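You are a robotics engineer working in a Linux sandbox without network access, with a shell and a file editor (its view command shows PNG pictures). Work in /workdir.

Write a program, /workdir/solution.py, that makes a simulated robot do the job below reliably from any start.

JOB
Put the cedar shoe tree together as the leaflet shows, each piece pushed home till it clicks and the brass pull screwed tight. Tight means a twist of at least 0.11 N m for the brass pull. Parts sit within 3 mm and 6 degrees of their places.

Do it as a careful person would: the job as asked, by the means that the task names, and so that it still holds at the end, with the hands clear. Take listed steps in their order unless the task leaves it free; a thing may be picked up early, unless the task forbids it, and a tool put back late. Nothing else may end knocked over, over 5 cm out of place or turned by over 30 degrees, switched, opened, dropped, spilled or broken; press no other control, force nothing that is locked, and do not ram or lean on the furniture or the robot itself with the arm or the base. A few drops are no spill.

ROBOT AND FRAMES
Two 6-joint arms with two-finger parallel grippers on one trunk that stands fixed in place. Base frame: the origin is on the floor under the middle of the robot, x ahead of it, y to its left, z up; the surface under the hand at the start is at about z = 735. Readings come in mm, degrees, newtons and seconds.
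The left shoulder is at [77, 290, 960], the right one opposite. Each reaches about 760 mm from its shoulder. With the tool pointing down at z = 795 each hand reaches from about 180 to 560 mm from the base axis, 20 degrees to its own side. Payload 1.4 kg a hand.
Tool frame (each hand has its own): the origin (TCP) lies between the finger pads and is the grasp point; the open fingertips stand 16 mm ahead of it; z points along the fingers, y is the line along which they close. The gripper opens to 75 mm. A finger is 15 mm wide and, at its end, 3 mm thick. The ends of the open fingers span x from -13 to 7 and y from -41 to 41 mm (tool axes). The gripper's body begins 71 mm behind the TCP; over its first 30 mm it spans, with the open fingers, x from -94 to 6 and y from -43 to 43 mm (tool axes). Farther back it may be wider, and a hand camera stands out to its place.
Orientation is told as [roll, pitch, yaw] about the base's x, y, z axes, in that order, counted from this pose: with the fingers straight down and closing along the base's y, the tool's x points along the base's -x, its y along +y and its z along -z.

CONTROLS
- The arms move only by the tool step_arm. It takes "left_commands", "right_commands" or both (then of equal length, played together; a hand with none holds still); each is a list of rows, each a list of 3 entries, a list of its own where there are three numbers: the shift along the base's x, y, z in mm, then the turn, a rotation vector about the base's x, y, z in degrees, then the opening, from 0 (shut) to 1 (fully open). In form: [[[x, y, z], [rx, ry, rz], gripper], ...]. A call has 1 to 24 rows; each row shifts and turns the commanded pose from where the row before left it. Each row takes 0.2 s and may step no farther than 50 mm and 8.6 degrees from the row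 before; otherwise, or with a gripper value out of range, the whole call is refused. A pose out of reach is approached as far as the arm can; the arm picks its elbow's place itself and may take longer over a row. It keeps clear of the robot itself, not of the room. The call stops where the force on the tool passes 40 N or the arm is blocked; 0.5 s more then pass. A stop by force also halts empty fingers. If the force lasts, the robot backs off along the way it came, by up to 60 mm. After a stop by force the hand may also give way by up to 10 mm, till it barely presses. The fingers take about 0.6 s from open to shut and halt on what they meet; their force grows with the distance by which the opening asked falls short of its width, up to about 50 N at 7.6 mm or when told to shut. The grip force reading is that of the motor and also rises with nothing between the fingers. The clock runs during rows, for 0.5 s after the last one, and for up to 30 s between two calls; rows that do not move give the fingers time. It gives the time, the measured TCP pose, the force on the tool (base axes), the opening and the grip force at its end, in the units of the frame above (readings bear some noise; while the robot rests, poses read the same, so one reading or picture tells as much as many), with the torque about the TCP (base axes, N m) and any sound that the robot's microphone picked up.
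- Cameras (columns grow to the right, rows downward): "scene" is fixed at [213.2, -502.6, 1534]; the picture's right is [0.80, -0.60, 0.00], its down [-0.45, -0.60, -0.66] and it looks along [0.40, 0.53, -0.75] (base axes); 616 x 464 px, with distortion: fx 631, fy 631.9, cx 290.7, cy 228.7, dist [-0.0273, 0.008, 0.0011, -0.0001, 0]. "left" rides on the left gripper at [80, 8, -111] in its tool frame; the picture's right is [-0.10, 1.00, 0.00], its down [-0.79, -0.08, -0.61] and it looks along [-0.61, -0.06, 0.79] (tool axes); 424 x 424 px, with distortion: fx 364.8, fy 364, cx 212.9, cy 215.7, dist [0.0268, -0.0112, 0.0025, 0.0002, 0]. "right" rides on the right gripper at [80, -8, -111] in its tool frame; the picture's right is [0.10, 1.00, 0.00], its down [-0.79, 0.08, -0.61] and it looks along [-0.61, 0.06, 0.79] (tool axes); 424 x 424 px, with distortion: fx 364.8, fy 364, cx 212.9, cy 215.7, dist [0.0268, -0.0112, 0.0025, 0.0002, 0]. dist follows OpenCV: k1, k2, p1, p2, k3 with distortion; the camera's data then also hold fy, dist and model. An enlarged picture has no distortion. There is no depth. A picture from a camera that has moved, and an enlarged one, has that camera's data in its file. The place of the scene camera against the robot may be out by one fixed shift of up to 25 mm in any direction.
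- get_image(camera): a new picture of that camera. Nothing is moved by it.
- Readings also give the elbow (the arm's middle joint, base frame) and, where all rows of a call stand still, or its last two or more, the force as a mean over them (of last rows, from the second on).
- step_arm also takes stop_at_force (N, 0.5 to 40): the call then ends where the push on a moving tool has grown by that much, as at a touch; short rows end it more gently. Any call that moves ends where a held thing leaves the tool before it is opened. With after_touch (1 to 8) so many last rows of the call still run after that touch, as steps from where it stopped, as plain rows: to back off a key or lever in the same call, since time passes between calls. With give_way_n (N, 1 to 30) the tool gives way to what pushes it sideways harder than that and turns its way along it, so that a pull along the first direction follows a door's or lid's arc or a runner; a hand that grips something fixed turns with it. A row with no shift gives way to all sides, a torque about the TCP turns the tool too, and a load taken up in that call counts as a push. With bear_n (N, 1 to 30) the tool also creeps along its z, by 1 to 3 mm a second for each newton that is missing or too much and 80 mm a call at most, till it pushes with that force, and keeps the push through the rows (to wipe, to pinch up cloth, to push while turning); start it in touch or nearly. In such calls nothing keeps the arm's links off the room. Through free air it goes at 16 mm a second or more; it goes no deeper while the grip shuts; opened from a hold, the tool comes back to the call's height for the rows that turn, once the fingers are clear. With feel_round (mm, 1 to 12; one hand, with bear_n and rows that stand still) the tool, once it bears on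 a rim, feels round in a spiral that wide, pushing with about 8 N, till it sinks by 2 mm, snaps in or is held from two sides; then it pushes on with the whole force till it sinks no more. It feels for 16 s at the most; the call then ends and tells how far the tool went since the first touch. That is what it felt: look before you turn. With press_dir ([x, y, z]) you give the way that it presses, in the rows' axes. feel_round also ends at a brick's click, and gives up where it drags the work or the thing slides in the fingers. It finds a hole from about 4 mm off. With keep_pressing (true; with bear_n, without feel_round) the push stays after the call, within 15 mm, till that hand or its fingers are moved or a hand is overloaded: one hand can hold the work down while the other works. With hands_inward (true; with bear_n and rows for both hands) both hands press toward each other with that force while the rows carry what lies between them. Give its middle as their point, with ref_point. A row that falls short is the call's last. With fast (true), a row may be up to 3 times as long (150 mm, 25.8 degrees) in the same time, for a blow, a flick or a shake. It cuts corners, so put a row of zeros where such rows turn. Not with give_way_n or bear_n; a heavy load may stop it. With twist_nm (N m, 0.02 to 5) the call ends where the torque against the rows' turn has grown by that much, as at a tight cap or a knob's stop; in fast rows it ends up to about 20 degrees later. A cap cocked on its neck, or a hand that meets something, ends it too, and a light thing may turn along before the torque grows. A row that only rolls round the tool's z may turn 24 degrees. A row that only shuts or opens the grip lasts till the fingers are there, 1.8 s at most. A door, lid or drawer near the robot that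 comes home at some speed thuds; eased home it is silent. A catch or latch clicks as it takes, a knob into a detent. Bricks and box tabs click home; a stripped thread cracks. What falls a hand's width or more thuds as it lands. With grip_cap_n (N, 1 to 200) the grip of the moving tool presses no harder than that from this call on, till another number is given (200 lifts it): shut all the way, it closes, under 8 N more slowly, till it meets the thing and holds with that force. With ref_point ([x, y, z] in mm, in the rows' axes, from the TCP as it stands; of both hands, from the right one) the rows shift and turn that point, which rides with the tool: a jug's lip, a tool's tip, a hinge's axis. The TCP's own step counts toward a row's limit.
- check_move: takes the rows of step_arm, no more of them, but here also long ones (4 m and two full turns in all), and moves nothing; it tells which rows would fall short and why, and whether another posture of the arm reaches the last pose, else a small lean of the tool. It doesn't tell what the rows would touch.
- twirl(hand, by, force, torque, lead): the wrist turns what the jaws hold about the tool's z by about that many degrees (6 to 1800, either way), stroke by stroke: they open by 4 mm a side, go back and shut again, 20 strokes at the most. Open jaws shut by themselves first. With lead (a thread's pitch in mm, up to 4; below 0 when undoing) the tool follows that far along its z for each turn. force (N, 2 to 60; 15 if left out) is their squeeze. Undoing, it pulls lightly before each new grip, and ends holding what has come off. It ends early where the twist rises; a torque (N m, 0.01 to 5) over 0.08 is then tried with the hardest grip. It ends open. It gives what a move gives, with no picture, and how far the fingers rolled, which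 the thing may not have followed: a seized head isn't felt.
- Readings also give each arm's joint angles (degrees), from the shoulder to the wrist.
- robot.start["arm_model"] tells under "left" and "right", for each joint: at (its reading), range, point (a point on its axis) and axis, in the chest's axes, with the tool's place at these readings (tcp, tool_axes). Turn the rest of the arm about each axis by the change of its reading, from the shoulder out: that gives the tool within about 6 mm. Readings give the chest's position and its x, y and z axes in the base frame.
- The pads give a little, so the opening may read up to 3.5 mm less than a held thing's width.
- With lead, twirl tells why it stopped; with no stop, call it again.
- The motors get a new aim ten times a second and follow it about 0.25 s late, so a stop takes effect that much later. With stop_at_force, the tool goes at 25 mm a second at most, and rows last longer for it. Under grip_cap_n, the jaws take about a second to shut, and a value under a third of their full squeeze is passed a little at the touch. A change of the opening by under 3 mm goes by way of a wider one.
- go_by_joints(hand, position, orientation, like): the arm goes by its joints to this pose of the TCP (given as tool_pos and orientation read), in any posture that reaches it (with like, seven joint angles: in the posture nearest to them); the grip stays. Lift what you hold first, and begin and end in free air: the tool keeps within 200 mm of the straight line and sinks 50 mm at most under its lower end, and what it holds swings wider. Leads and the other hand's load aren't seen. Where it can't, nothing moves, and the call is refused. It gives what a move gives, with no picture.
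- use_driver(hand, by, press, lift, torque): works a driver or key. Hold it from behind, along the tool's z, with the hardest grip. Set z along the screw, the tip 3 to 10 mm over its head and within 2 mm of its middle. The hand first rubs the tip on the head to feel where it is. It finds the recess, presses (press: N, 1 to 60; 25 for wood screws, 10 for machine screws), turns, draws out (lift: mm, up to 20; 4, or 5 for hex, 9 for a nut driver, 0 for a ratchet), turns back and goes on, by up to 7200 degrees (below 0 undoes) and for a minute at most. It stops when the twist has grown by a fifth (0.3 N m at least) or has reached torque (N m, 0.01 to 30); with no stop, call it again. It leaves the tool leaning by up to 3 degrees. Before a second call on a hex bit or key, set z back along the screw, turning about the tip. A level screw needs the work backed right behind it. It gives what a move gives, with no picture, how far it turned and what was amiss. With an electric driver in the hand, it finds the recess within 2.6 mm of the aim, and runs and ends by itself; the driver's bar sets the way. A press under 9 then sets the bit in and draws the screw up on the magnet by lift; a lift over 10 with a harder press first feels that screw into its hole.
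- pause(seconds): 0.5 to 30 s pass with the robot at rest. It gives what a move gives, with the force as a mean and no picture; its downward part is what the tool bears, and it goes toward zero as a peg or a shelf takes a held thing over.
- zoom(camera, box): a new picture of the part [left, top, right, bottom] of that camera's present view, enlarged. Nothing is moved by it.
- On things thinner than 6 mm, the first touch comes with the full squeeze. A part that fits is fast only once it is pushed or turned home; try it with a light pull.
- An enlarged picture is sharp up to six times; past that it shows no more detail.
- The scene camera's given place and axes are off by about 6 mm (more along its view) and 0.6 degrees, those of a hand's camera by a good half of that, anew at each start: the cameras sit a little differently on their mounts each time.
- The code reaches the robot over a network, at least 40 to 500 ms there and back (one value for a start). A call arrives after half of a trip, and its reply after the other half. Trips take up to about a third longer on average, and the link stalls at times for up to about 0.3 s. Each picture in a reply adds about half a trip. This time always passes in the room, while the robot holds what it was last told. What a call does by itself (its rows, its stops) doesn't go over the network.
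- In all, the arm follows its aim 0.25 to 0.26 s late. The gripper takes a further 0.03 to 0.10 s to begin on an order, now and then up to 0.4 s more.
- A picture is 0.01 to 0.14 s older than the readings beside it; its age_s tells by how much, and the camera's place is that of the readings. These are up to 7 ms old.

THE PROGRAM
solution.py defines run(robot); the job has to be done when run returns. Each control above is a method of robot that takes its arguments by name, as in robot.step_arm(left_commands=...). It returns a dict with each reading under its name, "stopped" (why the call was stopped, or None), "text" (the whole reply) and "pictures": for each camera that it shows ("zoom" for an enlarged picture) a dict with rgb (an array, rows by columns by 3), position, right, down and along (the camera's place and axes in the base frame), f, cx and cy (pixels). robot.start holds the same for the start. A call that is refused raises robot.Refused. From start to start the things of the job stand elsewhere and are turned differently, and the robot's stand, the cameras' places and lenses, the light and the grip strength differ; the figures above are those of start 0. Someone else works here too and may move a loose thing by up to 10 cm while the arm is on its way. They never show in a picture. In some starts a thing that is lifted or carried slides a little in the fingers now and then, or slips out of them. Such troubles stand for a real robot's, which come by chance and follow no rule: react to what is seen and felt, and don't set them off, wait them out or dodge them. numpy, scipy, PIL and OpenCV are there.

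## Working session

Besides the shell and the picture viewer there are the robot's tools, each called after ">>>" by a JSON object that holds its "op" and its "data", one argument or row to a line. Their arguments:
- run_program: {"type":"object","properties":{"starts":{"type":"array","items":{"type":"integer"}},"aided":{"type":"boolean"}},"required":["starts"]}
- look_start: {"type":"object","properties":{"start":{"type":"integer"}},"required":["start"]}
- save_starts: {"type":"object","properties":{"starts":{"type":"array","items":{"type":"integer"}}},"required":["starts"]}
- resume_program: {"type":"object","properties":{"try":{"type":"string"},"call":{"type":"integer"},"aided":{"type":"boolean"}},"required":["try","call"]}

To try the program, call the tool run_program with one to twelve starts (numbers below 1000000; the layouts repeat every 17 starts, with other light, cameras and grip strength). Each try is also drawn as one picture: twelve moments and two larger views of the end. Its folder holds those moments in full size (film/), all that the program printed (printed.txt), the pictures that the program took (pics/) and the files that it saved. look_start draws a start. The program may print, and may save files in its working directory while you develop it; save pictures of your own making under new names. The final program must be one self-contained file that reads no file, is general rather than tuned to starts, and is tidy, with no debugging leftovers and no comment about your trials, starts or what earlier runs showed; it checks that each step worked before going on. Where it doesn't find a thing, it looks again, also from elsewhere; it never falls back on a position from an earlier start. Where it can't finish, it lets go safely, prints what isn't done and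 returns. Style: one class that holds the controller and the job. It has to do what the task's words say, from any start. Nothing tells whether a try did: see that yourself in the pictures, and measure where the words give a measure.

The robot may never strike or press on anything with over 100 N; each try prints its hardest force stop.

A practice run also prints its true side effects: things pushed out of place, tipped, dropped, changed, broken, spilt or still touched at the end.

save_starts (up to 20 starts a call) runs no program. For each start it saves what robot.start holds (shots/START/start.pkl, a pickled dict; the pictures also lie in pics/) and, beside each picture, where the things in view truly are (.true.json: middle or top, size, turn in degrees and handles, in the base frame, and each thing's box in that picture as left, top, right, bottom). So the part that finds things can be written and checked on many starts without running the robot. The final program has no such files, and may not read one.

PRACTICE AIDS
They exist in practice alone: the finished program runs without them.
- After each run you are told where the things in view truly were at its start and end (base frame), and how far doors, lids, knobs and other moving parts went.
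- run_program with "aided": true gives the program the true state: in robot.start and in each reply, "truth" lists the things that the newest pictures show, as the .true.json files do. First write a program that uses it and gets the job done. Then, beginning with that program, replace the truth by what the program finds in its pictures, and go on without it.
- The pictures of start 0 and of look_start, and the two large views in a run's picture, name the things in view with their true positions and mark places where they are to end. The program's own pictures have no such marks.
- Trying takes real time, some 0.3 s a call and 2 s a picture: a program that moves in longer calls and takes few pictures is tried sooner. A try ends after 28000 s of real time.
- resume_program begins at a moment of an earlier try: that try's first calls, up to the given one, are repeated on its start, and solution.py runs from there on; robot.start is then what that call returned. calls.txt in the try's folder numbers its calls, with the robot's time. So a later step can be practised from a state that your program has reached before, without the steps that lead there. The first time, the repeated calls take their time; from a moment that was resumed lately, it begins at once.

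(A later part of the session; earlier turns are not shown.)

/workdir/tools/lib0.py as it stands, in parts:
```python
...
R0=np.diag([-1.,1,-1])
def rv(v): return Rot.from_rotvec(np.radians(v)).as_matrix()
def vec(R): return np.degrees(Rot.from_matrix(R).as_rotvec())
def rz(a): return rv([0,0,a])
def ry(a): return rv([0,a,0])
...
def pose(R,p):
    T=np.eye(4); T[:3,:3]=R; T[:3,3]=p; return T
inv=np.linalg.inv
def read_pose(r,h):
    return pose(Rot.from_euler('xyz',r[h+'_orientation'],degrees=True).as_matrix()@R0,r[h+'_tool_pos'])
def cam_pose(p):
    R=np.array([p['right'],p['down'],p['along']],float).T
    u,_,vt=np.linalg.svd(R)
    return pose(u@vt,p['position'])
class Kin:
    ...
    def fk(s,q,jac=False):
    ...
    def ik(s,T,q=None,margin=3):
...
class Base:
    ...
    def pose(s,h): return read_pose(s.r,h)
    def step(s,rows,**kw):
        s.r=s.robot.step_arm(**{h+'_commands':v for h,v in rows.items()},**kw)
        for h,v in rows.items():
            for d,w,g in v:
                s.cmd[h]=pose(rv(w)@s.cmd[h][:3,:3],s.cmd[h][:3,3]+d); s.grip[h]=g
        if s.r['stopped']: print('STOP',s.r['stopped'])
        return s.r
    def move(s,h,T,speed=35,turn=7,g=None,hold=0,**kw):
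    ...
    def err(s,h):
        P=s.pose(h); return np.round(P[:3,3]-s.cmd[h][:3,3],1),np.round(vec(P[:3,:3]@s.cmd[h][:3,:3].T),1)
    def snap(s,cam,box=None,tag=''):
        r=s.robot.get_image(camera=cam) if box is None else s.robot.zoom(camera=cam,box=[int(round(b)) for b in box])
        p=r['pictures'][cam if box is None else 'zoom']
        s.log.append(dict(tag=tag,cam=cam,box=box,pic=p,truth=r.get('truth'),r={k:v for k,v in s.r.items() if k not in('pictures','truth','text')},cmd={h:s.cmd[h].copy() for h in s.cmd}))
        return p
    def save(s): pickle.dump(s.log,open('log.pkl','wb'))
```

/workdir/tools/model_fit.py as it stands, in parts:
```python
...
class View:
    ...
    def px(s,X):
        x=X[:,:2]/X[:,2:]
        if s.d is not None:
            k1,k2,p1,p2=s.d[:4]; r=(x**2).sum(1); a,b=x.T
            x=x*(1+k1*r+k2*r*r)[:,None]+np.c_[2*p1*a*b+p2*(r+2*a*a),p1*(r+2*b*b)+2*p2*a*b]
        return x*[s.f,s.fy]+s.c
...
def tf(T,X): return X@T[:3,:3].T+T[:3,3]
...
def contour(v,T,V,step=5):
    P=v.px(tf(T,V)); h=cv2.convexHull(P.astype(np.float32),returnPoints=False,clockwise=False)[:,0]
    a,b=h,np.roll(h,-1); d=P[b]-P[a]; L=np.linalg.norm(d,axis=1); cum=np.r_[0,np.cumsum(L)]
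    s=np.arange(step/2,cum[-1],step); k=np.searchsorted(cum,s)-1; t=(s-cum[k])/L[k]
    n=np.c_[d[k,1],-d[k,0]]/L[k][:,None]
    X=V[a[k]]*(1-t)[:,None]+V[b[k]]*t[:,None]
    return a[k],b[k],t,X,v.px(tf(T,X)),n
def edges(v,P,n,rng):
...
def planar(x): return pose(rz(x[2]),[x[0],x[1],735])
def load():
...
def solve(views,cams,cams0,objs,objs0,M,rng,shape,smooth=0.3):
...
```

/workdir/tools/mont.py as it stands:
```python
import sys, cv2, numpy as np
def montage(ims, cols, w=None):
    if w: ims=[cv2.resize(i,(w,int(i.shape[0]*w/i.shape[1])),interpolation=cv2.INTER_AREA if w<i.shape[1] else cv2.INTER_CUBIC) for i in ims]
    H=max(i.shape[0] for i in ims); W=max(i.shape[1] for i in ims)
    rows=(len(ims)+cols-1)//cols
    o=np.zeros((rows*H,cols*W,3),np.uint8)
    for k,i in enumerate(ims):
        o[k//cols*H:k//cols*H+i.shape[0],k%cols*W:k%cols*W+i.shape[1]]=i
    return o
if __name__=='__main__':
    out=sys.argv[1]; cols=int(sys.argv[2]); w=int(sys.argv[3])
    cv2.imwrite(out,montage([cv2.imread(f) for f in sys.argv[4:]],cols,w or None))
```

View /workdir/scratch/a.png

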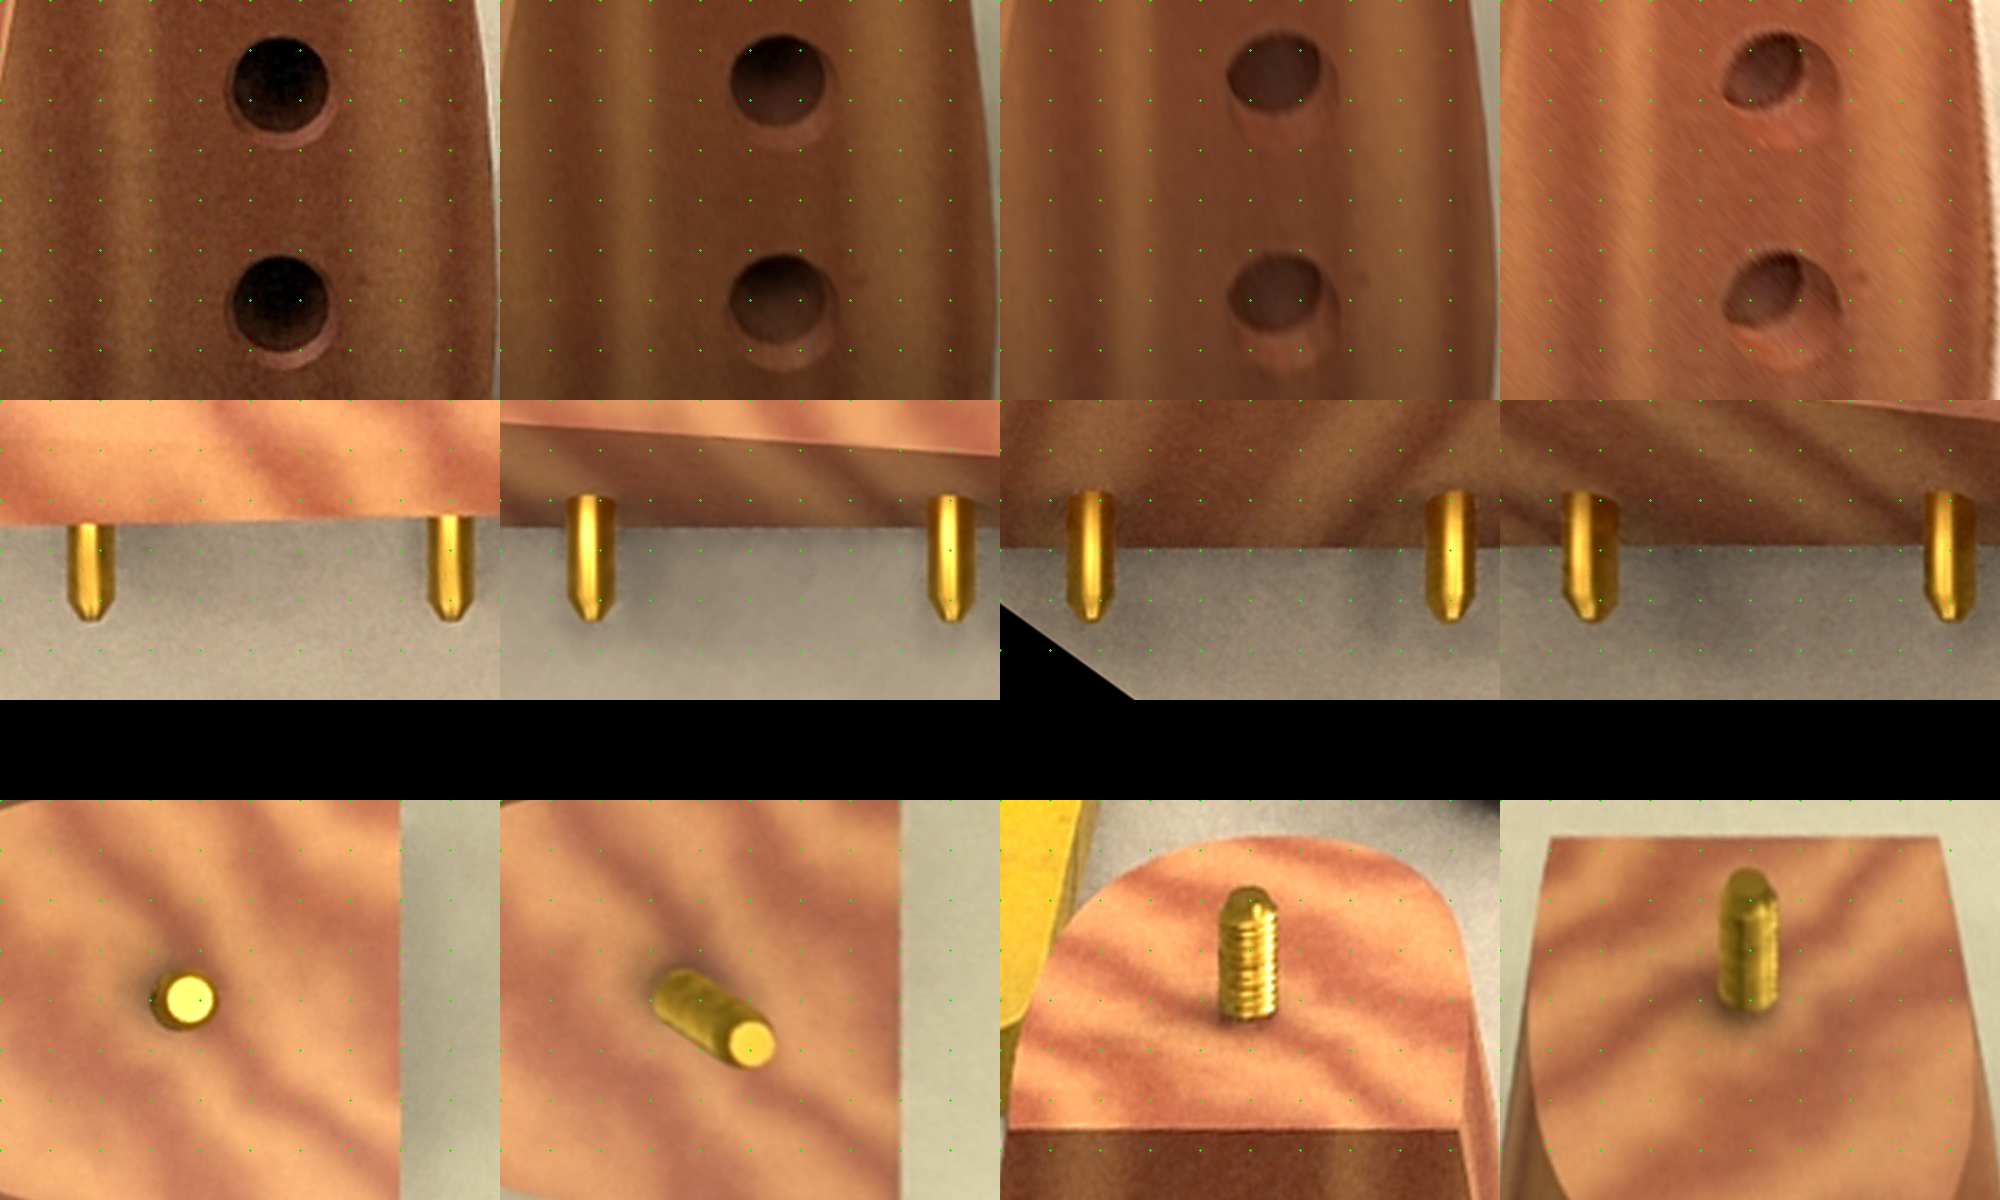

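```bash
cd /workdir; cat > scratch/kin1.py <<'E'
import sys,warnings; sys.path.insert(0,'tools'); warnings.simplefilter('ignore')
from lib0 import *
from scipy.optimize import least_squares
np.set_printoptions(suppress=True,linewidth=200,precision=2)
cams,cams0,objs,objs0,M=pickle.load(open('scratch/fit3.pkl','rb'))
st=pickle.load(open('shots/6/start.pkl','rb')); log=pickle.load(open('runs/004_start6/log.pkl','rb'))
for h in('right','left'):
    K=Kin(st,h); D=[]
    for e in log:
        if e['cam']==h and e['box'] is None:
            q=np.array(e['r'][h+'_joint angles'])[K.k]; P=read_pose(e['r'],h); F=K.fk(q)
            key=('runs/004_start6',h,tuple(np.round(e['pic']['position'],0)))
            C=inv(P)@cams0[key]
            D.append((q,P,C,cams[key]))
            Tt=cams[key]@inv(C)
            print(q,'fk err',(F[:3,3]-P[:3,3]).round(1),vec(F[:3,:3]@P[:3,:3].T).round(1),'true tcp err',(Tt[:3,3]-P[:3,3]).round(1),vec(Tt[:3,:3]@P[:3,:3].T).round(1))
    print(C.round(3))
    def res(x):
        r=[]
        for q,P,C,T in D:
            F,J,pts=K.fk(q,True)
            g=-J[2]/5; g[0]=0
            Tm=K.fk(q+x[:6]+np.r_[0,x[12:15],0,0]*g)@inv(F)@P@C@pose(rv(x[9:12]),x[6:9])
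            E=inv(Tm)@T; pt=np.array([0,-60,220.,1])
            r+=list((E@pt-pt)[:3]/[.5,.5,1])+list(vec(E[:3,:3])/0.3)
        return np.r_[r,x[:6]/2,x[6:9]/3,x[9:12]/0.4,x[12:]/1]
    s=least_squares(res,np.zeros(15)); print(s.x); print((s.fun[:len(D)*6].reshape(-1,6)*[.5,.5,1,.3,.3,.3]).round(1))
for s in range(17):
    st=pickle.load(open(f'shots/{s}/start.pkl','rb'))
    for h in('left','right'):
        C=inv(read_pose(st,h))@cam_pose(st['pictures'][h]); print(s,h[0],C[:3,3].round(0),C[:3,2].round(2),st['pictures'][h]['f'],end=' | ')
    print(st['chest position'],st['arm_model']['left']['point'][0])
E
python3 scratch/kin1.py
```

```text
[11.7 52.2 62.8 64.2 65.3 91.6] fk err [-0.  -0.2  0.1] [0. 0. 0.] true tcp err [0.1 1.5 2.9] [ 1.4 -3.1 -0.1]
[ 33.1  55.6  46.8  73.2 104.   72.9] fk err [ 0.3 -0.3 -0.3] [ 0.1 -0.  -0.1] true tcp err [-2.5  5.9 -0.9] [ 2.5 -2.1  0.2]
[ 34.8  34.8  86.2  37.5 104.4  32.3] fk err [-0.6 -0.2 -0.5] [-0.1  0.1  0.1] true tcp err [-3.3  4.4  1.8] [ 2.4 -1.6  0.5]
[ 29.3  44.2  67.7  53.   87.7 -10.2] fk err [-0.2 -0.2 -0.1] [-0.1 -0.   0. ] true tcp err [-4.9  4.2  0.4] [ 2.  -1.8  0.6]
[ 22.2  41.   75.3  49.3  69.1 -55.3] fk err [ 0.2 -0.2  0.2] [ 0.1 -0.  -0. ] true tcp err [-4.2  1.4  1.6] [ 1.4 -2.2  0.5]
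[ 28.5  61.2  36.8  80.6  79.8 -81.1] fk err [ 0.1 -0.5 -0.1] [-0. -0. -0.] true tcp err [-3.8 -0.3 -0.8] [ 1.5 -2.3  0.1]
[ 18.9  34.2  84.6  52.7 102.5  57.7] fk err [ 0.2 -0.3 -0. ] [-0.  -0.1 -0. ] true tcp err [-1.4  5.4  1. ] [ 2.1 -2.5  0.5]
[ 18.4  19.6 110.6  25.5  97.7  16.8] fk err [ 0.6 -0.3  0.1] [ 0.  -0.1  0. ] true tcp err [-3.3  4.4  2.6] [ 1.8 -2.3  0.7]
[ 13.5  29.8  91.7  44.7  83.5 -25.6] fk err [-0.2 -0.1  0.1] [0.1 0.  0. ] true tcp err [-3.3  1.9  1.2] [ 1.7 -2.3  0.5]
[  5.5  33.   88.8  51.1  66.1 -73. ] fk err [ 0.2 -0.1 -0.1] [-0. -0. -0.] true tcp err [-2.6 -0.9  1.2] [ 1.1 -2.5  0.4]
[ 13.9  41.3  72.3  67.4  79.8 -96.2] fk err [-0.2 -0.  -0.4] [ 0.  0. -0.] true tcp err [-1.5 -2.1 -0.1] [ 1.3 -2.3  0.1]
[[   0.1    -0.79   -0.61   81.04]
 [   0.99    0.08    0.06   -7.57]
 [  -0.     -0.61    0.79 -110.38]
 [   0.      0.      0.      1.  ]]
[-0.07 -5.07  4.28 -3.61 -0.86 -0.19  2.44 -1.02 -2.12 -0.01  0.25  0.07  1.99 -0.82 -2.  ]
[[-0.7  1.6  0.8 -0.2  0.9  0.4]
 [-1.7 -1.3 -1.4 -0.4  0.5  0.9]
 [-0.1  0.4 -0.5 -0.   0.   0.2]
 [ 1.7  0.5  0.1 -0.4 -0.1 -0.2]
 [ 0.7  1.2  0.3  0.2 -0.3 -0.4]
 [ 2.7  0.3  0.4  0.5 -0.9 -0.8]
 [ 0.6 -0.4  0.2 -0.1  0.4  0.4]
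 [ 0.1 -0.6  0.1  0.3  0.1  0.1]
 [-1.1  0.2  0.9 -0.2  0.  -0. ]
 [-1.5 -0.6 -0.5  0.  -0.2 -0.2]
 [-0.6 -1.4 -0.5  0.2 -0.5 -0.3]]
[   9.8   48.7   59.2   73.8   80.2 -100.1] fk err [ 0.1 -0.  -0.3] [-0.1 -0.   0. ] true tcp err [ 0.3 -1.  -3. ] [ 1.3  1.1 -1.9]
[  1.4  40.6  76.9  57.1  65.7 -77.8] fk err [ 0.4 -0.6 -0.1] [-0.1 -0.  -0.1] true tcp err [-1.  -3.4 -3.9] [ 1.5  0.7 -1.8]
[  8.8  36.1  81.8  48.8  81.9 -30.6] fk err [-0.4 -0.7 -0.3] [-0.   0.1 -0.1] true tcp err [-1.3  1.2 -3.2] [ 2.2  1.2 -1.6]
[ 13.3  24.  104.2  27.1  95.4  11.9] fk err [-0.1 -0.4 -0.2] [ 0.   0.1 -0.1] true tcp err [-2.3  2.4 -4.3] [ 2.6  1.8 -1.4]
[ 14.1  39.4  76.2  55.3 102.   53.2] fk err [ 0.   0.1 -0.5] [-0.1  0.1  0.1] true tcp err [-4.8  1.3 -2.7] [ 2.4  1.9 -1.7]
[ 20.7  52.4  55.   77.3 114.4 101.8] fk err [ 0.2 -0.7  0.1] [-0.1 -0.  -0. ] true tcp err [-3.5  1.7 -2. ] [ 2.   2.5 -1.7]
[-6.9 59.3 50.8 77.5 66.4 71.5] fk err [-0.  -0.1 -0.8] [ 0.1  0.1 -0.1] true tcp err [-5.4 -4.3 -3.1] [ 0.7  0.5 -2.1]
[[  -0.1    -0.79   -0.61   80.1 ]
 [   0.99   -0.08   -0.06    7.62]
 [  -0.     -0.61    0.79 -111.5 ]
 [   0.      0.      0.      1.  ]]
[ 0.57  0.59 -3.05  2.63  1.19 -1.48  0.37 -3.53  3.24  0.12  0.26  0.26  0.19  1.19  2.18]
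[[ 0.9 -0.6 -0.5 -0.1 -0.2 -0.4]
 [-0.6  0.6  1.5  0.1 -0.1 -0. ]
 [ 0.  -0.4 -0.2  0.2  0.1 -0.1]
 [ 0.   0.2  0.  -0.  -0.   0.1]
 [ 0.3 -0.1 -0.7 -0.1  0.2  0.2]
 [-0.2  0.4  0.5 -0.1  0.5  0.6]
 [-0.4 -0.2 -0.2  0.1 -0.4 -0.3]]
0 l [  81.    8. -111.] [-0.61 -0.06  0.79] 364.8 | 0 r [  80.   -8. -110.] [-0.61  0.06  0.79] 364.8 | [-0.1, -0.2, 960.0] [60.0, 300.0, -40.9]
1 l [  81.    8. -111.] [-0.61 -0.06  0.79] 364.8 | 1 r [  80.   -8. -110.] [-0.61  0.06  0.79] 364.8 | [0.0, 0.1, 960.0] [60.0, 300.0, -40.9]
2 l [  81.    9. -111.] [-0.61 -0.06  0.79] 364.8 | 2 r [  80.   -8. -110.] [-0.61  0.06  0.79] 364.8 | [0.2, 0.0, 959.9] [60.0, 300.0, -40.9]
3 l [  81.    9. -111.] [-0.61 -0.06  0.79] 364.8 | 3 r [  80.   -8. -110.] [-0.61  0.06  0.79] 364.8 | [0.1, -0.0, 960.1] [60.0, 300.0, -40.9]
4 l [  81.    7. -111.] [-0.61 -0.06  0.79] 364.8 | 4 r [  81.   -7. -110.] [-0.61  0.06  0.79] 364.8 | [0.2, 0.0, 959.9] [60.0, 300.0, -40.9]
5 l [  78.    8. -109.] [-0.61 -0.06  0.79] 364.8 | 5 r [  81.   -8. -110.] [-0.61  0.06  0.79] 364.8 | [0.1, -0.1, 960.0] [60.0, 300.0, -40.9]
6 l [  80.    9. -111.] [-0.61 -0.06  0.79] 364.8 | 6 r [  80.   -8. -110.] [-0.61  0.06  0.79] 364.8 | [-0.0, 0.0, 959.9] [60.0, 300.0, -40.9]
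7 l [  80.    8. -111.] [-0.61 -0.06  0.79] 364.8 | 7 r [  80.   -8. -111.] [-0.61  0.06  0.79] 364.8 | [0.1, 0.0, 960.2] [60.0, 300.0, -40.9]
8 l [  80.    9. -111.] [-0.61 -0.06  0.79] 364.8 | 8 r [  80.   -8. -110.] [-0.61  0.06  0.79] 364.8 | [0.1, 0.0, 960.0] [60.0, 300.0, -40.9]
9 l [  80.    8. -111.] [-0.61 -0.06  0.79] 364.8 | 9 r [  81.   -8. -110.] [-0.61  0.06  0.79] 364.8 | [0.0, -0.1, 960.1] [60.0, 300.0, -40.9]
10 l [  80.    7. -111.] [-0.61 -0.06  0.79] 364.8 | 10 r [  81.   -8. -110.] [-0.61  0.06  0.79] 364.8 | [0.0, -0.1, 960.1] [60.0, 300.0, -40.9]
11 l [  81.    7. -111.] [-0.61 -0.06  0.79] 364.8 | 11 r [  80.   -8. -110.] [-0.61  0.06  0.79] 364.8 | [0.0, 0.0, 960.1] [60.0, 300.0, -40.9]
12 l [  81.    8. -111.] [-0.61 -0.06  0.79] 364.8 | 12 r [  80.   -7. -110.] [-0.61  0.06  0.79] 364.8 | [-0.2, 0.2, 960.0] [60.0, 300.0, -40.9]
13 l [  81.    8. -111.] [-0.61 -0.06  0.79] 364.8 | 13 r [  80.   -8. -110.] [-0.61  0.06  0.79] 364.8 | [0.0, -0.0, 960.0] [60.0, 300.0, -40.9]
14 l [  80.    8. -111.] [-0.61 -0.06  0.79] 364.8 | 14 r [  81.   -8. -110.] [-0.61  0.06  0.79] 364.8 | [-0.0, 0.1, 959.9] [60.0, 300.0, -40.9]
15 l [  81.    9. -111.] [-0.61 -0.06  0.79] 364.8 | 15 r [  80.   -8. -110.] [-0.61  0.06  0.79] 364.8 | [-0.2, 0.0, 959.8] [60.0, 300.0, -40.9]
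16 l [  79.    8. -111.] [-0.61 -0.06  0.79] 364.8 | 16 r [  81.   -8. -110.] [-0.61  0.06  0.79] 364.8 | [-0.2, 0.0, 959.9] [60.0, 300.0, -40.9]
```

```bash
cd /workdir; cat > tools/e3.py <<'E'
def run(robot):
    b=Base(robot); h='right'
    b.move('left',pose(R0,[250,330,1000]))
    b.move(h,pose(R0,[300,-250,980]))
    for g in(0.75,0.5,0.3,0.12,0.0,1.0):
        b.step({k:[[[0,0,0],[0,0,0],g]]*3 for k in('left','right')})
        print(g,b.r['left_finger_gap'],b.r['right_finger_gap'],b.r['right_grip_force'])
        b.snap('right',tag='finger')
        if g in(0.5,0.12,1.0): b.snap('left',tag='finger')
    R=rz(-70)@ry(-25)@R0
    R=rz(20)@ry(-25)@R0
    T=pose(R,[470,-50,830]); b.move(h,pose(R,[470,-50,900])); b.move(h,T,hold=2)
    b.snap(h,tag='step')
    for d in([3,0,0],[-3,0,0],[0,3,0],[0,-3,0],[0,0,-3],[0,0,3]):
        for i in range(4):
            t0=time.time()
            b.step({h:[[d,[0,0,0],1]]}); t1=time.time()
            print(d,b.err(h),b.r[h+'_force'],round(t1-t0,2))
            b.snap(h,tag='step')
    b.r=robot.pause(seconds=3); print(b.err(h))
    b.save()
E
cat tools/lib0.py tools/e3.py > solution.py
```

```text
(no output)
```

>>> {"op": "run_program", "data": {
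  "starts": [6]
}}

```text
start 6: the program ran to its end; ended at 45 s after 69 calls; force stops 0; side effects: none; picture: runs/006_start6/film.png
truly, at the start (base frame, mm): cedar toe block middle [499.0, -49.0, 761.0], turned -168.0 degrees; cedar side wing middle [484.0, -184.0, 759.0], turned -12.0 degrees; brass tube middle [361.0, 142.0, 753.0], turned 142.0 degrees; brass tube middle [392.0, 117.0, 753.0], turned 142.0 degrees; cedar heel block middle [517.0, 211.0, 760.0], turned 32.0 degrees; brass pull middle [580.0, 14.0, 749.0], turned 82.0 degrees; pivot pin middle [380.0, 328.0, 759.0], turned 180.0 degrees; tube rest middle [377.0, 129.0, 744.0], turned -128.0 degrees; last pin middle [380.0, 380.0, 773.0], turned 180.0 degrees; pin block middle [380.0, 380.0, 749.0], turned -90.0 degrees; knurled nut middle [455.0, 375.0, 744.0], turned 180.0 degrees; tie bar middle [517.0, 375.0, 740.0], turned -88.0 degrees; height ring middle [455.0, 435.0, 741.0], turned 180.0 degrees
truly, at the end (base frame, mm): cedar toe block middle [519.0, 23.0, 761.0], turned -175.0 degrees; cedar side wing middle [484.0, -184.0, 759.0], turned -12.0 degrees; brass tube middle [361.0, 142.0, 753.0], turned 142.0 degrees; brass tube middle [392.0, 117.0, 753.0], turned 142.0 degrees; cedar heel block middle [517.0, 211.0, 760.0], turned 32.0 degrees; brass pull middle [580.0, 14.0, 749.0], turned 82.0 degrees; tube rest middle [377.0, 129.0, 744.0], turned -128.0 degrees; shoe tree leaflet middle [738.0, -13.0, 868.0], turned -91.0 degrees; pivot pin middle [380.0, 328.0, 759.0], turned 180.0 degrees; last pin middle [380.0, 380.0, 773.0], turned 180.0 degrees; pivot pin middle [380.0, 432.0, 759.0], turned 180.0 degrees; pin block middle [380.0,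 380.0, 749.0], turned -90.0 degrees; knurled nut middle [455.0, 375.0, 744.0], turned 180.0 degrees; height ring middle [455.0, 435.0, 741.0], turned 180.0 degrees; tie bar middle [517.0, 375.0, 740.0], turned -88.0 degrees
0.75 55.9 55.9 0.1
0.5 38.1 38.1 0.1
0.3 23.0 23.0 0.0
0.12 10.0 10.0 0.0
0.0 0.0 0.0 44.6
1.0 75.0 75.0 0.0
[3, 0, 0] (array([ 0.9, -1.1,  0.4]), array([ 0.4, -0.1, -0.2])) [-4.9, -3.4, -0.2] 1.63
[3, 0, 0] (array([1.4, 0.1, 1.3]), array([ 0.6, -0.3, -0.3])) [-1.9, -0.4, 0.5] 1.46
[3, 0, 0] (array([0.7, 0.7, 0.2]), array([ 0.5, -0.3, -0.2])) [-0.8, -0.9, 0.4] 1.58
[3, 0, 0] (array([0.4, 0.9, 1.1]), array([ 0.5, -0.3, -0.2])) [-5.0, -1.9, 0.1] 1.88
[-3, 0, 0] (array([ 0.8,  0.8, -0.3]), array([ 0.3, -0. , -0.1])) [0.9, 0.0, 0.5] 2.13
[-3, 0, 0] (array([ 0.8, -0.2, -1.5]), array([ 0.1,  0.2, -0. ])) [1.3, 0.6, 0.3] 2.72
[-3, 0, 0] (array([ 0. , -1.3, -3.1]), array([-0.1,  0.5,  0. ])) [1.4, 1.1, 0.4] 1.91
[-3, 0, 0] (array([-0.5, -1.2, -2.3]), array([-0.1,  0.5,  0.1])) [1.9, 0.5, -0.1] 1.6
[0, 3, 0] (array([-1.3, -2.5, -2.5]), array([-0.1,  0.5,  0.1])) [-1.8, -1.1, -0.7] 1.7
[0, 3, 0] (array([ 0.7, -1.1,  0.8]), array([ 0.3, -0. ,  0.1])) [-0.7, -1.7, -0.3] 2.53
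[0, 3, 0] (array([ 0.7, -0.8,  2.7]), array([ 0.4, -0.3,  0.1])) [-1.1, -2.1, -0.6] 2.28
[0, 3, 0] (array([ 0.7, -1.1,  2.4]), array([ 0.5, -0.3,  0.2])) [-1.0, 0.0, 0.7] 1.69
[0, -3, 0] (array([0.6, 1.2, 2.1]), array([ 0.4, -0.2,  0.1])) [1.0, 0.4, -0.3] 1.9
[0, -3, 0] (array([-1.9,  0.6, -1.8]), array([ 0.1,  0.3, -0. ])) [1.0, 0.7, 0.2] 2.14
[0, -3, 0] (array([-2. ,  0.7, -2.5]), array([-0.1,  0.4, -0.1])) [4.5, 3.3, -0.1] 1.42
[0, -3, 0] (array([-2. ,  0.7, -1.9]), array([-0.1,  0.4, -0.1])) [1.6, 1.5, 0.0] 1.39
[0, 0, -3] (array([-1.5,  0.9, -0.1]), array([-0.1,  0.2, -0.1])) [1.5, 0.6, 0.8] 2.29
[0, 0, -3] (array([-0.8,  1.9,  2.4]), array([ 0.2, -0.2, -0.1])) [0.5, 1.7, 0.8] 1.51
[0, 0, -3] (array([0.7, 0.6, 4.6]), array([ 0.3, -0.3, -0.1])) [2.7, 1.7, 1.0] 1.64
[0, 0, -3] (array([1. , 0.8, 4.1]), array([ 0.3, -0.3, -0.1])) [-0.5, 0.5, 0.9] 1.96
[0, 0, 3] (array([0.9, 1. , 1.6]), array([ 0.3, -0.4, -0.2])) [0.2, 0.8, -1.2] 1.77
[0, 0, 3] (array([-1. ,  1.4, -1.3]), array([ 0.2, -0.2,  0. ])) [2.9, 0.6, -1.9] 1.92
[0, 0, 3] (array([-1.6, -1.1, -4.4]), array([-0.2,  0.3, -0.1])) [-1.0, 0.4, -0.6] 2.2
[0, 0, 3] (array([-1.7, -0.3, -5.1]), array([-0.2,  0.3, -0. ])) [-0.2, 0.0, 0.4] 1.42
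(array([-1.5, -0.3, -4.9]), array([-0.2,  0.3, -0. ]))
```

```bash
cd /workdir; cat > scratch/step1.py <<'E'
import sys,warnings; sys.path.insert(0,'tools'); warnings.simplefilter('ignore')
from model_fit import *
np.set_printoptions(suppress=True,linewidth=220,precision=2)
cams,cams0,objs,objs0,M=pickle.load(open('scratch/fit3.pkl','rb'))
st=pickle.load(open('shots/6/start.pkl','rb')); log=pickle.load(open('runs/006_start6/log.pkl','rb'))
K=Kin(st,'right'); O=planar(objs[6,'toe']); V=M['toe'][0]
def fit(v,T,rngs):
    for rng in rngs:
        a,b,t,X,P,n=contour(v,T,V,3); Xc=tf(T,X); mm=Xc[:,2].mean()/v.f
        off,ok=edges(v,P,n,max(1.5,rng/mm)); Xc,n,off=Xc[ok],n[ok],off[ok]; c=Xc.mean(0)
        G=np.c_[n,-(n*Xc[:,:2]).sum(1)/Xc[:,2]]*(v.f/Xc[:,2:])*mm; r=off*mm; w=1/np.sqrt(1+(r/(.3*rng))**2)
        J=np.c_[G,np.cross(Xc-c,G)*np.pi/180]*w[:,None]; x=np.linalg.solve(J.T@J+np.eye(6)*0.02*rng**2,J.T@(r*w))
        T=pose(rv(x[3:]),c+x[:3]-rv(x[3:])@c)@T
    return T,ok.sum(),r.std()
E=None
for e in log:
    if e['tag']!='step': continue
    v=View(e['pic']); C=cam_pose(e['pic']); P=read_pose(e['r'],'right')
    T=inv(C if E is None else C@E)@O
    T,n,sd=fit(v,T,([15]*8+[6]*6 if E is None else [3]*3)+[1]*4+[.6]*4)
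    Ct=O@inv(T); E=inv(C)@Ct; Pt=Ct@inv(C)@P
    q,_=K.ik(P,np.array(e['r']['right_joint angles'])[K.k]); qc,_=K.ik(e['cmd']['right'],q)
    print(e['cmd']['right'][:3,3].round(0),'read-cmd',P[:3,3]-e['cmd']['right'][:3,3],'q',q,'qc-q',qc-q,'true-read',Pt[:3,3]-P[:3,3],vec(Pt[:3,:3]@P[:3,:3].T),n,round(sd,2))
E
python3 scratch/step1.py; python3 tools/mont.py scratch/a.png 5 0 $(ls runs/006_start6/pics/*[0-9]_{right,left}.png | sort | sed -n '3,12p')
```

```text
[470. -50. 830.] read-cmd [ 3.1 -1.8  1. ] q [31.64 39.36 86.92 28.93 94.69 10.9 ] qc-q [ 0.5  -0.06  0.28  0.06  0.4   0.11] true-read [  3.18 -61.09  11.84] [ 4.26  6.13 12.11] 59 0.41
[473. -50. 830.] read-cmd [ 0.9 -1.1  0.4] q [31.67 39.64 86.59 28.99 94.7  10.92] qc-q [ 0.28  0.2  -0.3   0.36  0.3  -0.09] true-read [-17.18 -76.11  -2.45] [ 6.07 -2.32  6.45] 113 0.46
[476. -50. 830.] read-cmd [1.4 0.1 1.3] q [31.56 40.08 85.69 29.13 94.66 10.89] qc-q [ 0.19  0.29 -0.32  0.59  0.27 -0.23] true-read [-22.15 -69.61   2.18] [ 2.24 -1.69  2.22] 157 0.26
[479. -50. 830.] read-cmd [0.7 0.7 0.2] q [31.49 40.74 84.79 29.47 94.67 10.75] qc-q [ 0.06  0.17 -0.35  0.62  0.17 -0.27] true-read [-22.6  -69.25   1.78] [ 2.37 -1.85  2.31] 160 0.23
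[482. -50. 830.] read-cmd [0.4 0.9 1.1] q [31.34 41.18 83.8  30.01 94.6  10.6 ] qc-q [ 0.02  0.27 -0.32  0.48  0.16 -0.31] true-read [-23.02 -68.43   1.92] [ 2.43 -1.9   2.54] 162 0.24
[479. -50. 830.] read-cmd [ 0.8  0.8 -0.3] q [31.5  41.06 84.28 29.96 94.63 10.59] qc-q [ 0.05 -0.14  0.14  0.15  0.21 -0.12] true-read [-22.41 -69.37   1.54] [ 2.39 -1.78  2.36] 159 0.23
[476. -50. 830.] read-cmd [ 0.8 -0.2 -1.5] q [31.59 40.75 85.03 29.84 94.67 10.62] qc-q [ 0.15 -0.37  0.32 -0.1   0.25  0.03] true-read [-22.11 -70.38   1.23] [ 2.49 -1.87  2.37] 152 0.24
[473. -50. 830.] read-cmd [ 0.  -1.3 -3.1] q [31.73 40.33 86.07 29.54 94.73 10.68] qc-q [ 0.21 -0.49  0.2  -0.17  0.28  0.15] true-read [-21.95 -70.41   1.45] [ 2.38 -1.88  2.2 ] 147 0.26
[470. -50. 830.] read-cmd [-0.5 -1.2 -2.3] q [31.97 39.64 87.06 29.24 94.79 10.81] qc-q [ 0.18 -0.33  0.13 -0.24  0.3   0.21] true-read [-22.22 -70.5    1.75] [ 2.21 -1.78  2.14] 144 0.2
[470. -47. 830.] read-cmd [-1.3 -2.5 -2.5] q [32.21 39.71 86.99 29.27 94.88 11.02] qc-q [ 0.26 -0.07 -0.38 -0.    0.34  0.29] true-read [-22.23 -70.71   1.57] [ 2.33 -1.89  2.22] 144 0.21
[470. -44. 830.] read-cmd [ 0.7 -1.1  0.8] q [32.53 39.79 86.2  29.38 94.97 11.35] qc-q [ 0.26  0.2  -0.18  0.16  0.38  0.25] true-read [-22.36 -70.73   1.99] [ 2.43 -1.8   2.28] 151 0.22
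[470. -41. 830.] read-cmd [ 0.7 -0.8  2.7] q [32.9  39.78 85.82 29.5  95.19 11.66] qc-q [ 0.21  0.55 -0.4   0.32  0.3   0.23] true-read [-22.38 -70.86   1.36] [ 2.55 -1.97  2.38] 154 0.22
[470. -38. 830.] read-cmd [ 0.7 -1.1  2.4] q [33.15 40.11 85.33 29.67 95.2  11.89] qc-q [ 0.27  0.58 -0.53  0.44  0.42  0.29] true-read [-22.42 -70.9    1.51] [ 2.54 -1.98  2.33] 156 0.23
[470. -41. 830.] read-cmd [0.6 1.2 2.1] q [33.08 40.12 85.37 29.72 95.19 11.93] qc-q [ 0.02  0.23  0.03  0.11  0.3  -0.03] true-read [-23.07 -69.72   0.76] [ 2.66 -2.08  2.65] 156 0.23
[470. -44. 830.] read-cmd [-1.9  0.6 -1.8] q [32.89 40.08 86.22 29.52 95.19 11.82] qc-q [-0.1  -0.09 -0.22  0.03  0.17 -0.21] true-read [-23.73 -68.9    1.54] [ 2.42 -1.87  2.55] 145 0.2
[470. -47. 830.] read-cmd [-2.   0.7 -2.5] q [32.62 39.88 86.71 29.32 95.15 11.58] qc-q [-0.15 -0.24 -0.11 -0.05  0.08 -0.26] true-read [-23.58 -69.08   1.13] [ 2.5  -1.91  2.55] 144 0.23
[470. -50. 830.] read-cmd [-2.   0.7 -1.9] q [32.33 39.51 87.21 29.19 95.13 11.32] qc-q [-0.18 -0.2  -0.02 -0.19 -0.04 -0.3 ] true-read [-23.68 -68.59   1.9 ] [ 2.06 -1.74  2.22] 145 0.22
[470. -50. 827.] read-cmd [-1.5  0.9 -0.1] q [32.34 39.58 87.44 28.7  95.17 11.3 ] qc-q [-0.19  0.    0.03 -0.25 -0.08 -0.28] true-read [-23.31 -69.15   1.21] [ 2.51 -1.93  2.59] 143 0.22
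[470. -50. 824.] read-cmd [-0.8  1.9  2.4] q [32.39 39.54 87.73 28.03 95.18 11.31] qc-q [-0.24  0.3   0.02 -0.13 -0.08 -0.29] true-read [-23.28 -69.13   1.27] [ 2.54 -2.    2.54] 146 0.19
[470. -50. 821.] read-cmd [0.7 0.6 4.6] q [32.14 39.57 87.94 27.57 95.05 11.15] qc-q [ 0.01  0.55  0.08 -0.21  0.04 -0.13] true-read [-23.3  -68.7    1.95] [ 2.24 -1.83  2.37] 146 0.2
[470. -50. 818.] read-cmd [1.  0.8 4.1] q [32.14 39.96 88.13 26.98 95.05 11.15] qc-q [ 0.01  0.44  0.15 -0.17  0.04 -0.14] true-read [-23.27 -68.72   2.12] [ 2.29 -1.95  2.43] 145 0.24
[470. -50. 821.] read-cmd [0.9 1.  1.6] q [32.21 39.87 88.2  26.94 95.2  11.21] qc-q [-0.06  0.25 -0.17  0.41 -0.11 -0.19] true-read [-23.52 -68.64   2.11] [ 2.21 -1.94  2.28] 145 0.24
[470. -50. 824.] read-cmd [-1.   1.4 -1.3] q [32.35 39.78 88.23 27.28 95.12 11.18] qc-q [-0.2   0.05 -0.47  0.61 -0.02 -0.16] true-read [-23.04 -69.89   1.16] [ 2.43 -2.    2.46] 144 0.23
[470. -50. 827.] read-cmd [-1.6 -1.1 -4.4] q [32.16 39.82 88.07 27.94 95.18 11.15] qc-q [-0.01 -0.25 -0.57  0.5  -0.08 -0.13] true-read [-23.01 -69.09   1.47] [ 2.34 -1.9   2.55] 139 0.21
[470. -50. 830.] read-cmd [-1.7 -0.3 -5.1] q [32.24 39.75 87.59 28.58 95.15 11.14] qc-q [-0.09 -0.45 -0.38  0.41 -0.06 -0.12] true-read [-23.3  -69.34   1.44] [ 2.28 -1.96  2.29] 143 0.19
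```

View /workdir/scratch/a.png

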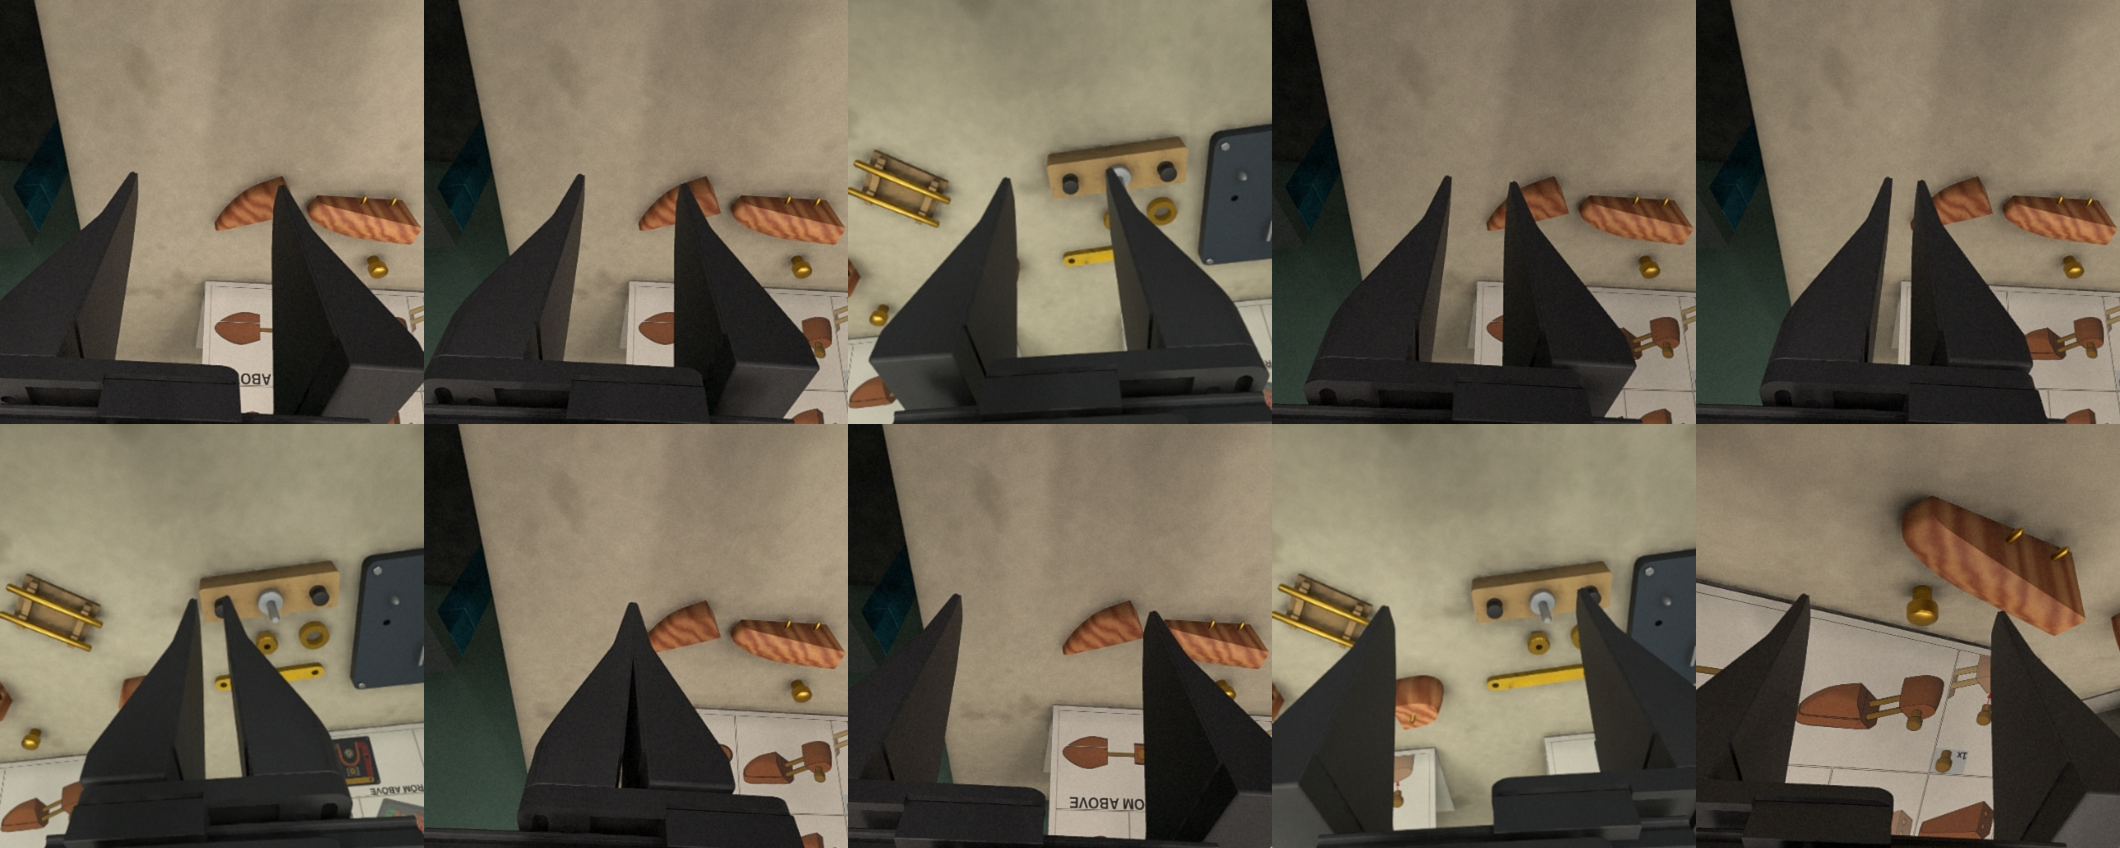

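```bash
cd /workdir; cat > scratch/fing0.py <<'E'
import sys,warnings; sys.path.insert(0,'tools'); warnings.simplefilter('ignore')
from model_fit import *
ims=[]
for s,h,yo in((2,'left',37.5),(7,'left',37.5)):
    st=pickle.load(open(f'shots/{s}/start.pkl','rb')); v=View(st['pictures']['scene']); T=inv(cam_pose(v.p))@read_pose(st,h)
    S=3; gx,gz=np.meshgrid(np.arange(-130,130,1/S),np.arange(-200,40,1/S))
    P=v.px(tf(T,np.c_[gx.ravel(),0*gx.ravel()+yo,gz.ravel()])).reshape(*gx.shape,2).astype(np.float32)
    r=cv2.remap(np.clip((v.rgb[...,::-1]/255)**.6*255,0,255).astype(np.uint8),P[...,0],P[...,1],cv2.INTER_CUBIC)
    for x in range(-120,130,20):
        for z in range(-200,40,20): cv2.circle(r,((x+130)*S,(z+200)*S),3 if x==z==0 else 1,(0,255,0),-1)
    ims.append(r)
log=pickle.load(open('runs/006_start6/log.pkl','rb'))
a=cv2.resize(log[5]['pic']['rgb'][160:280,160:260,::-1],None,fx=6,fy=6,interpolation=cv2.INTER_CUBIC)
a=cv2.resize(log[4]['pic']['rgb'][160:280,170:250,::-1],None,fx=6,fy=6,interpolation=cv2.INTER_CUBIC)
cv2.imwrite('scratch/a.png',np.hstack(ims+[np.uint8((a/255)**.6*255)]))
E
python3 scratch/fing0.py
```

```text
(no output)
```

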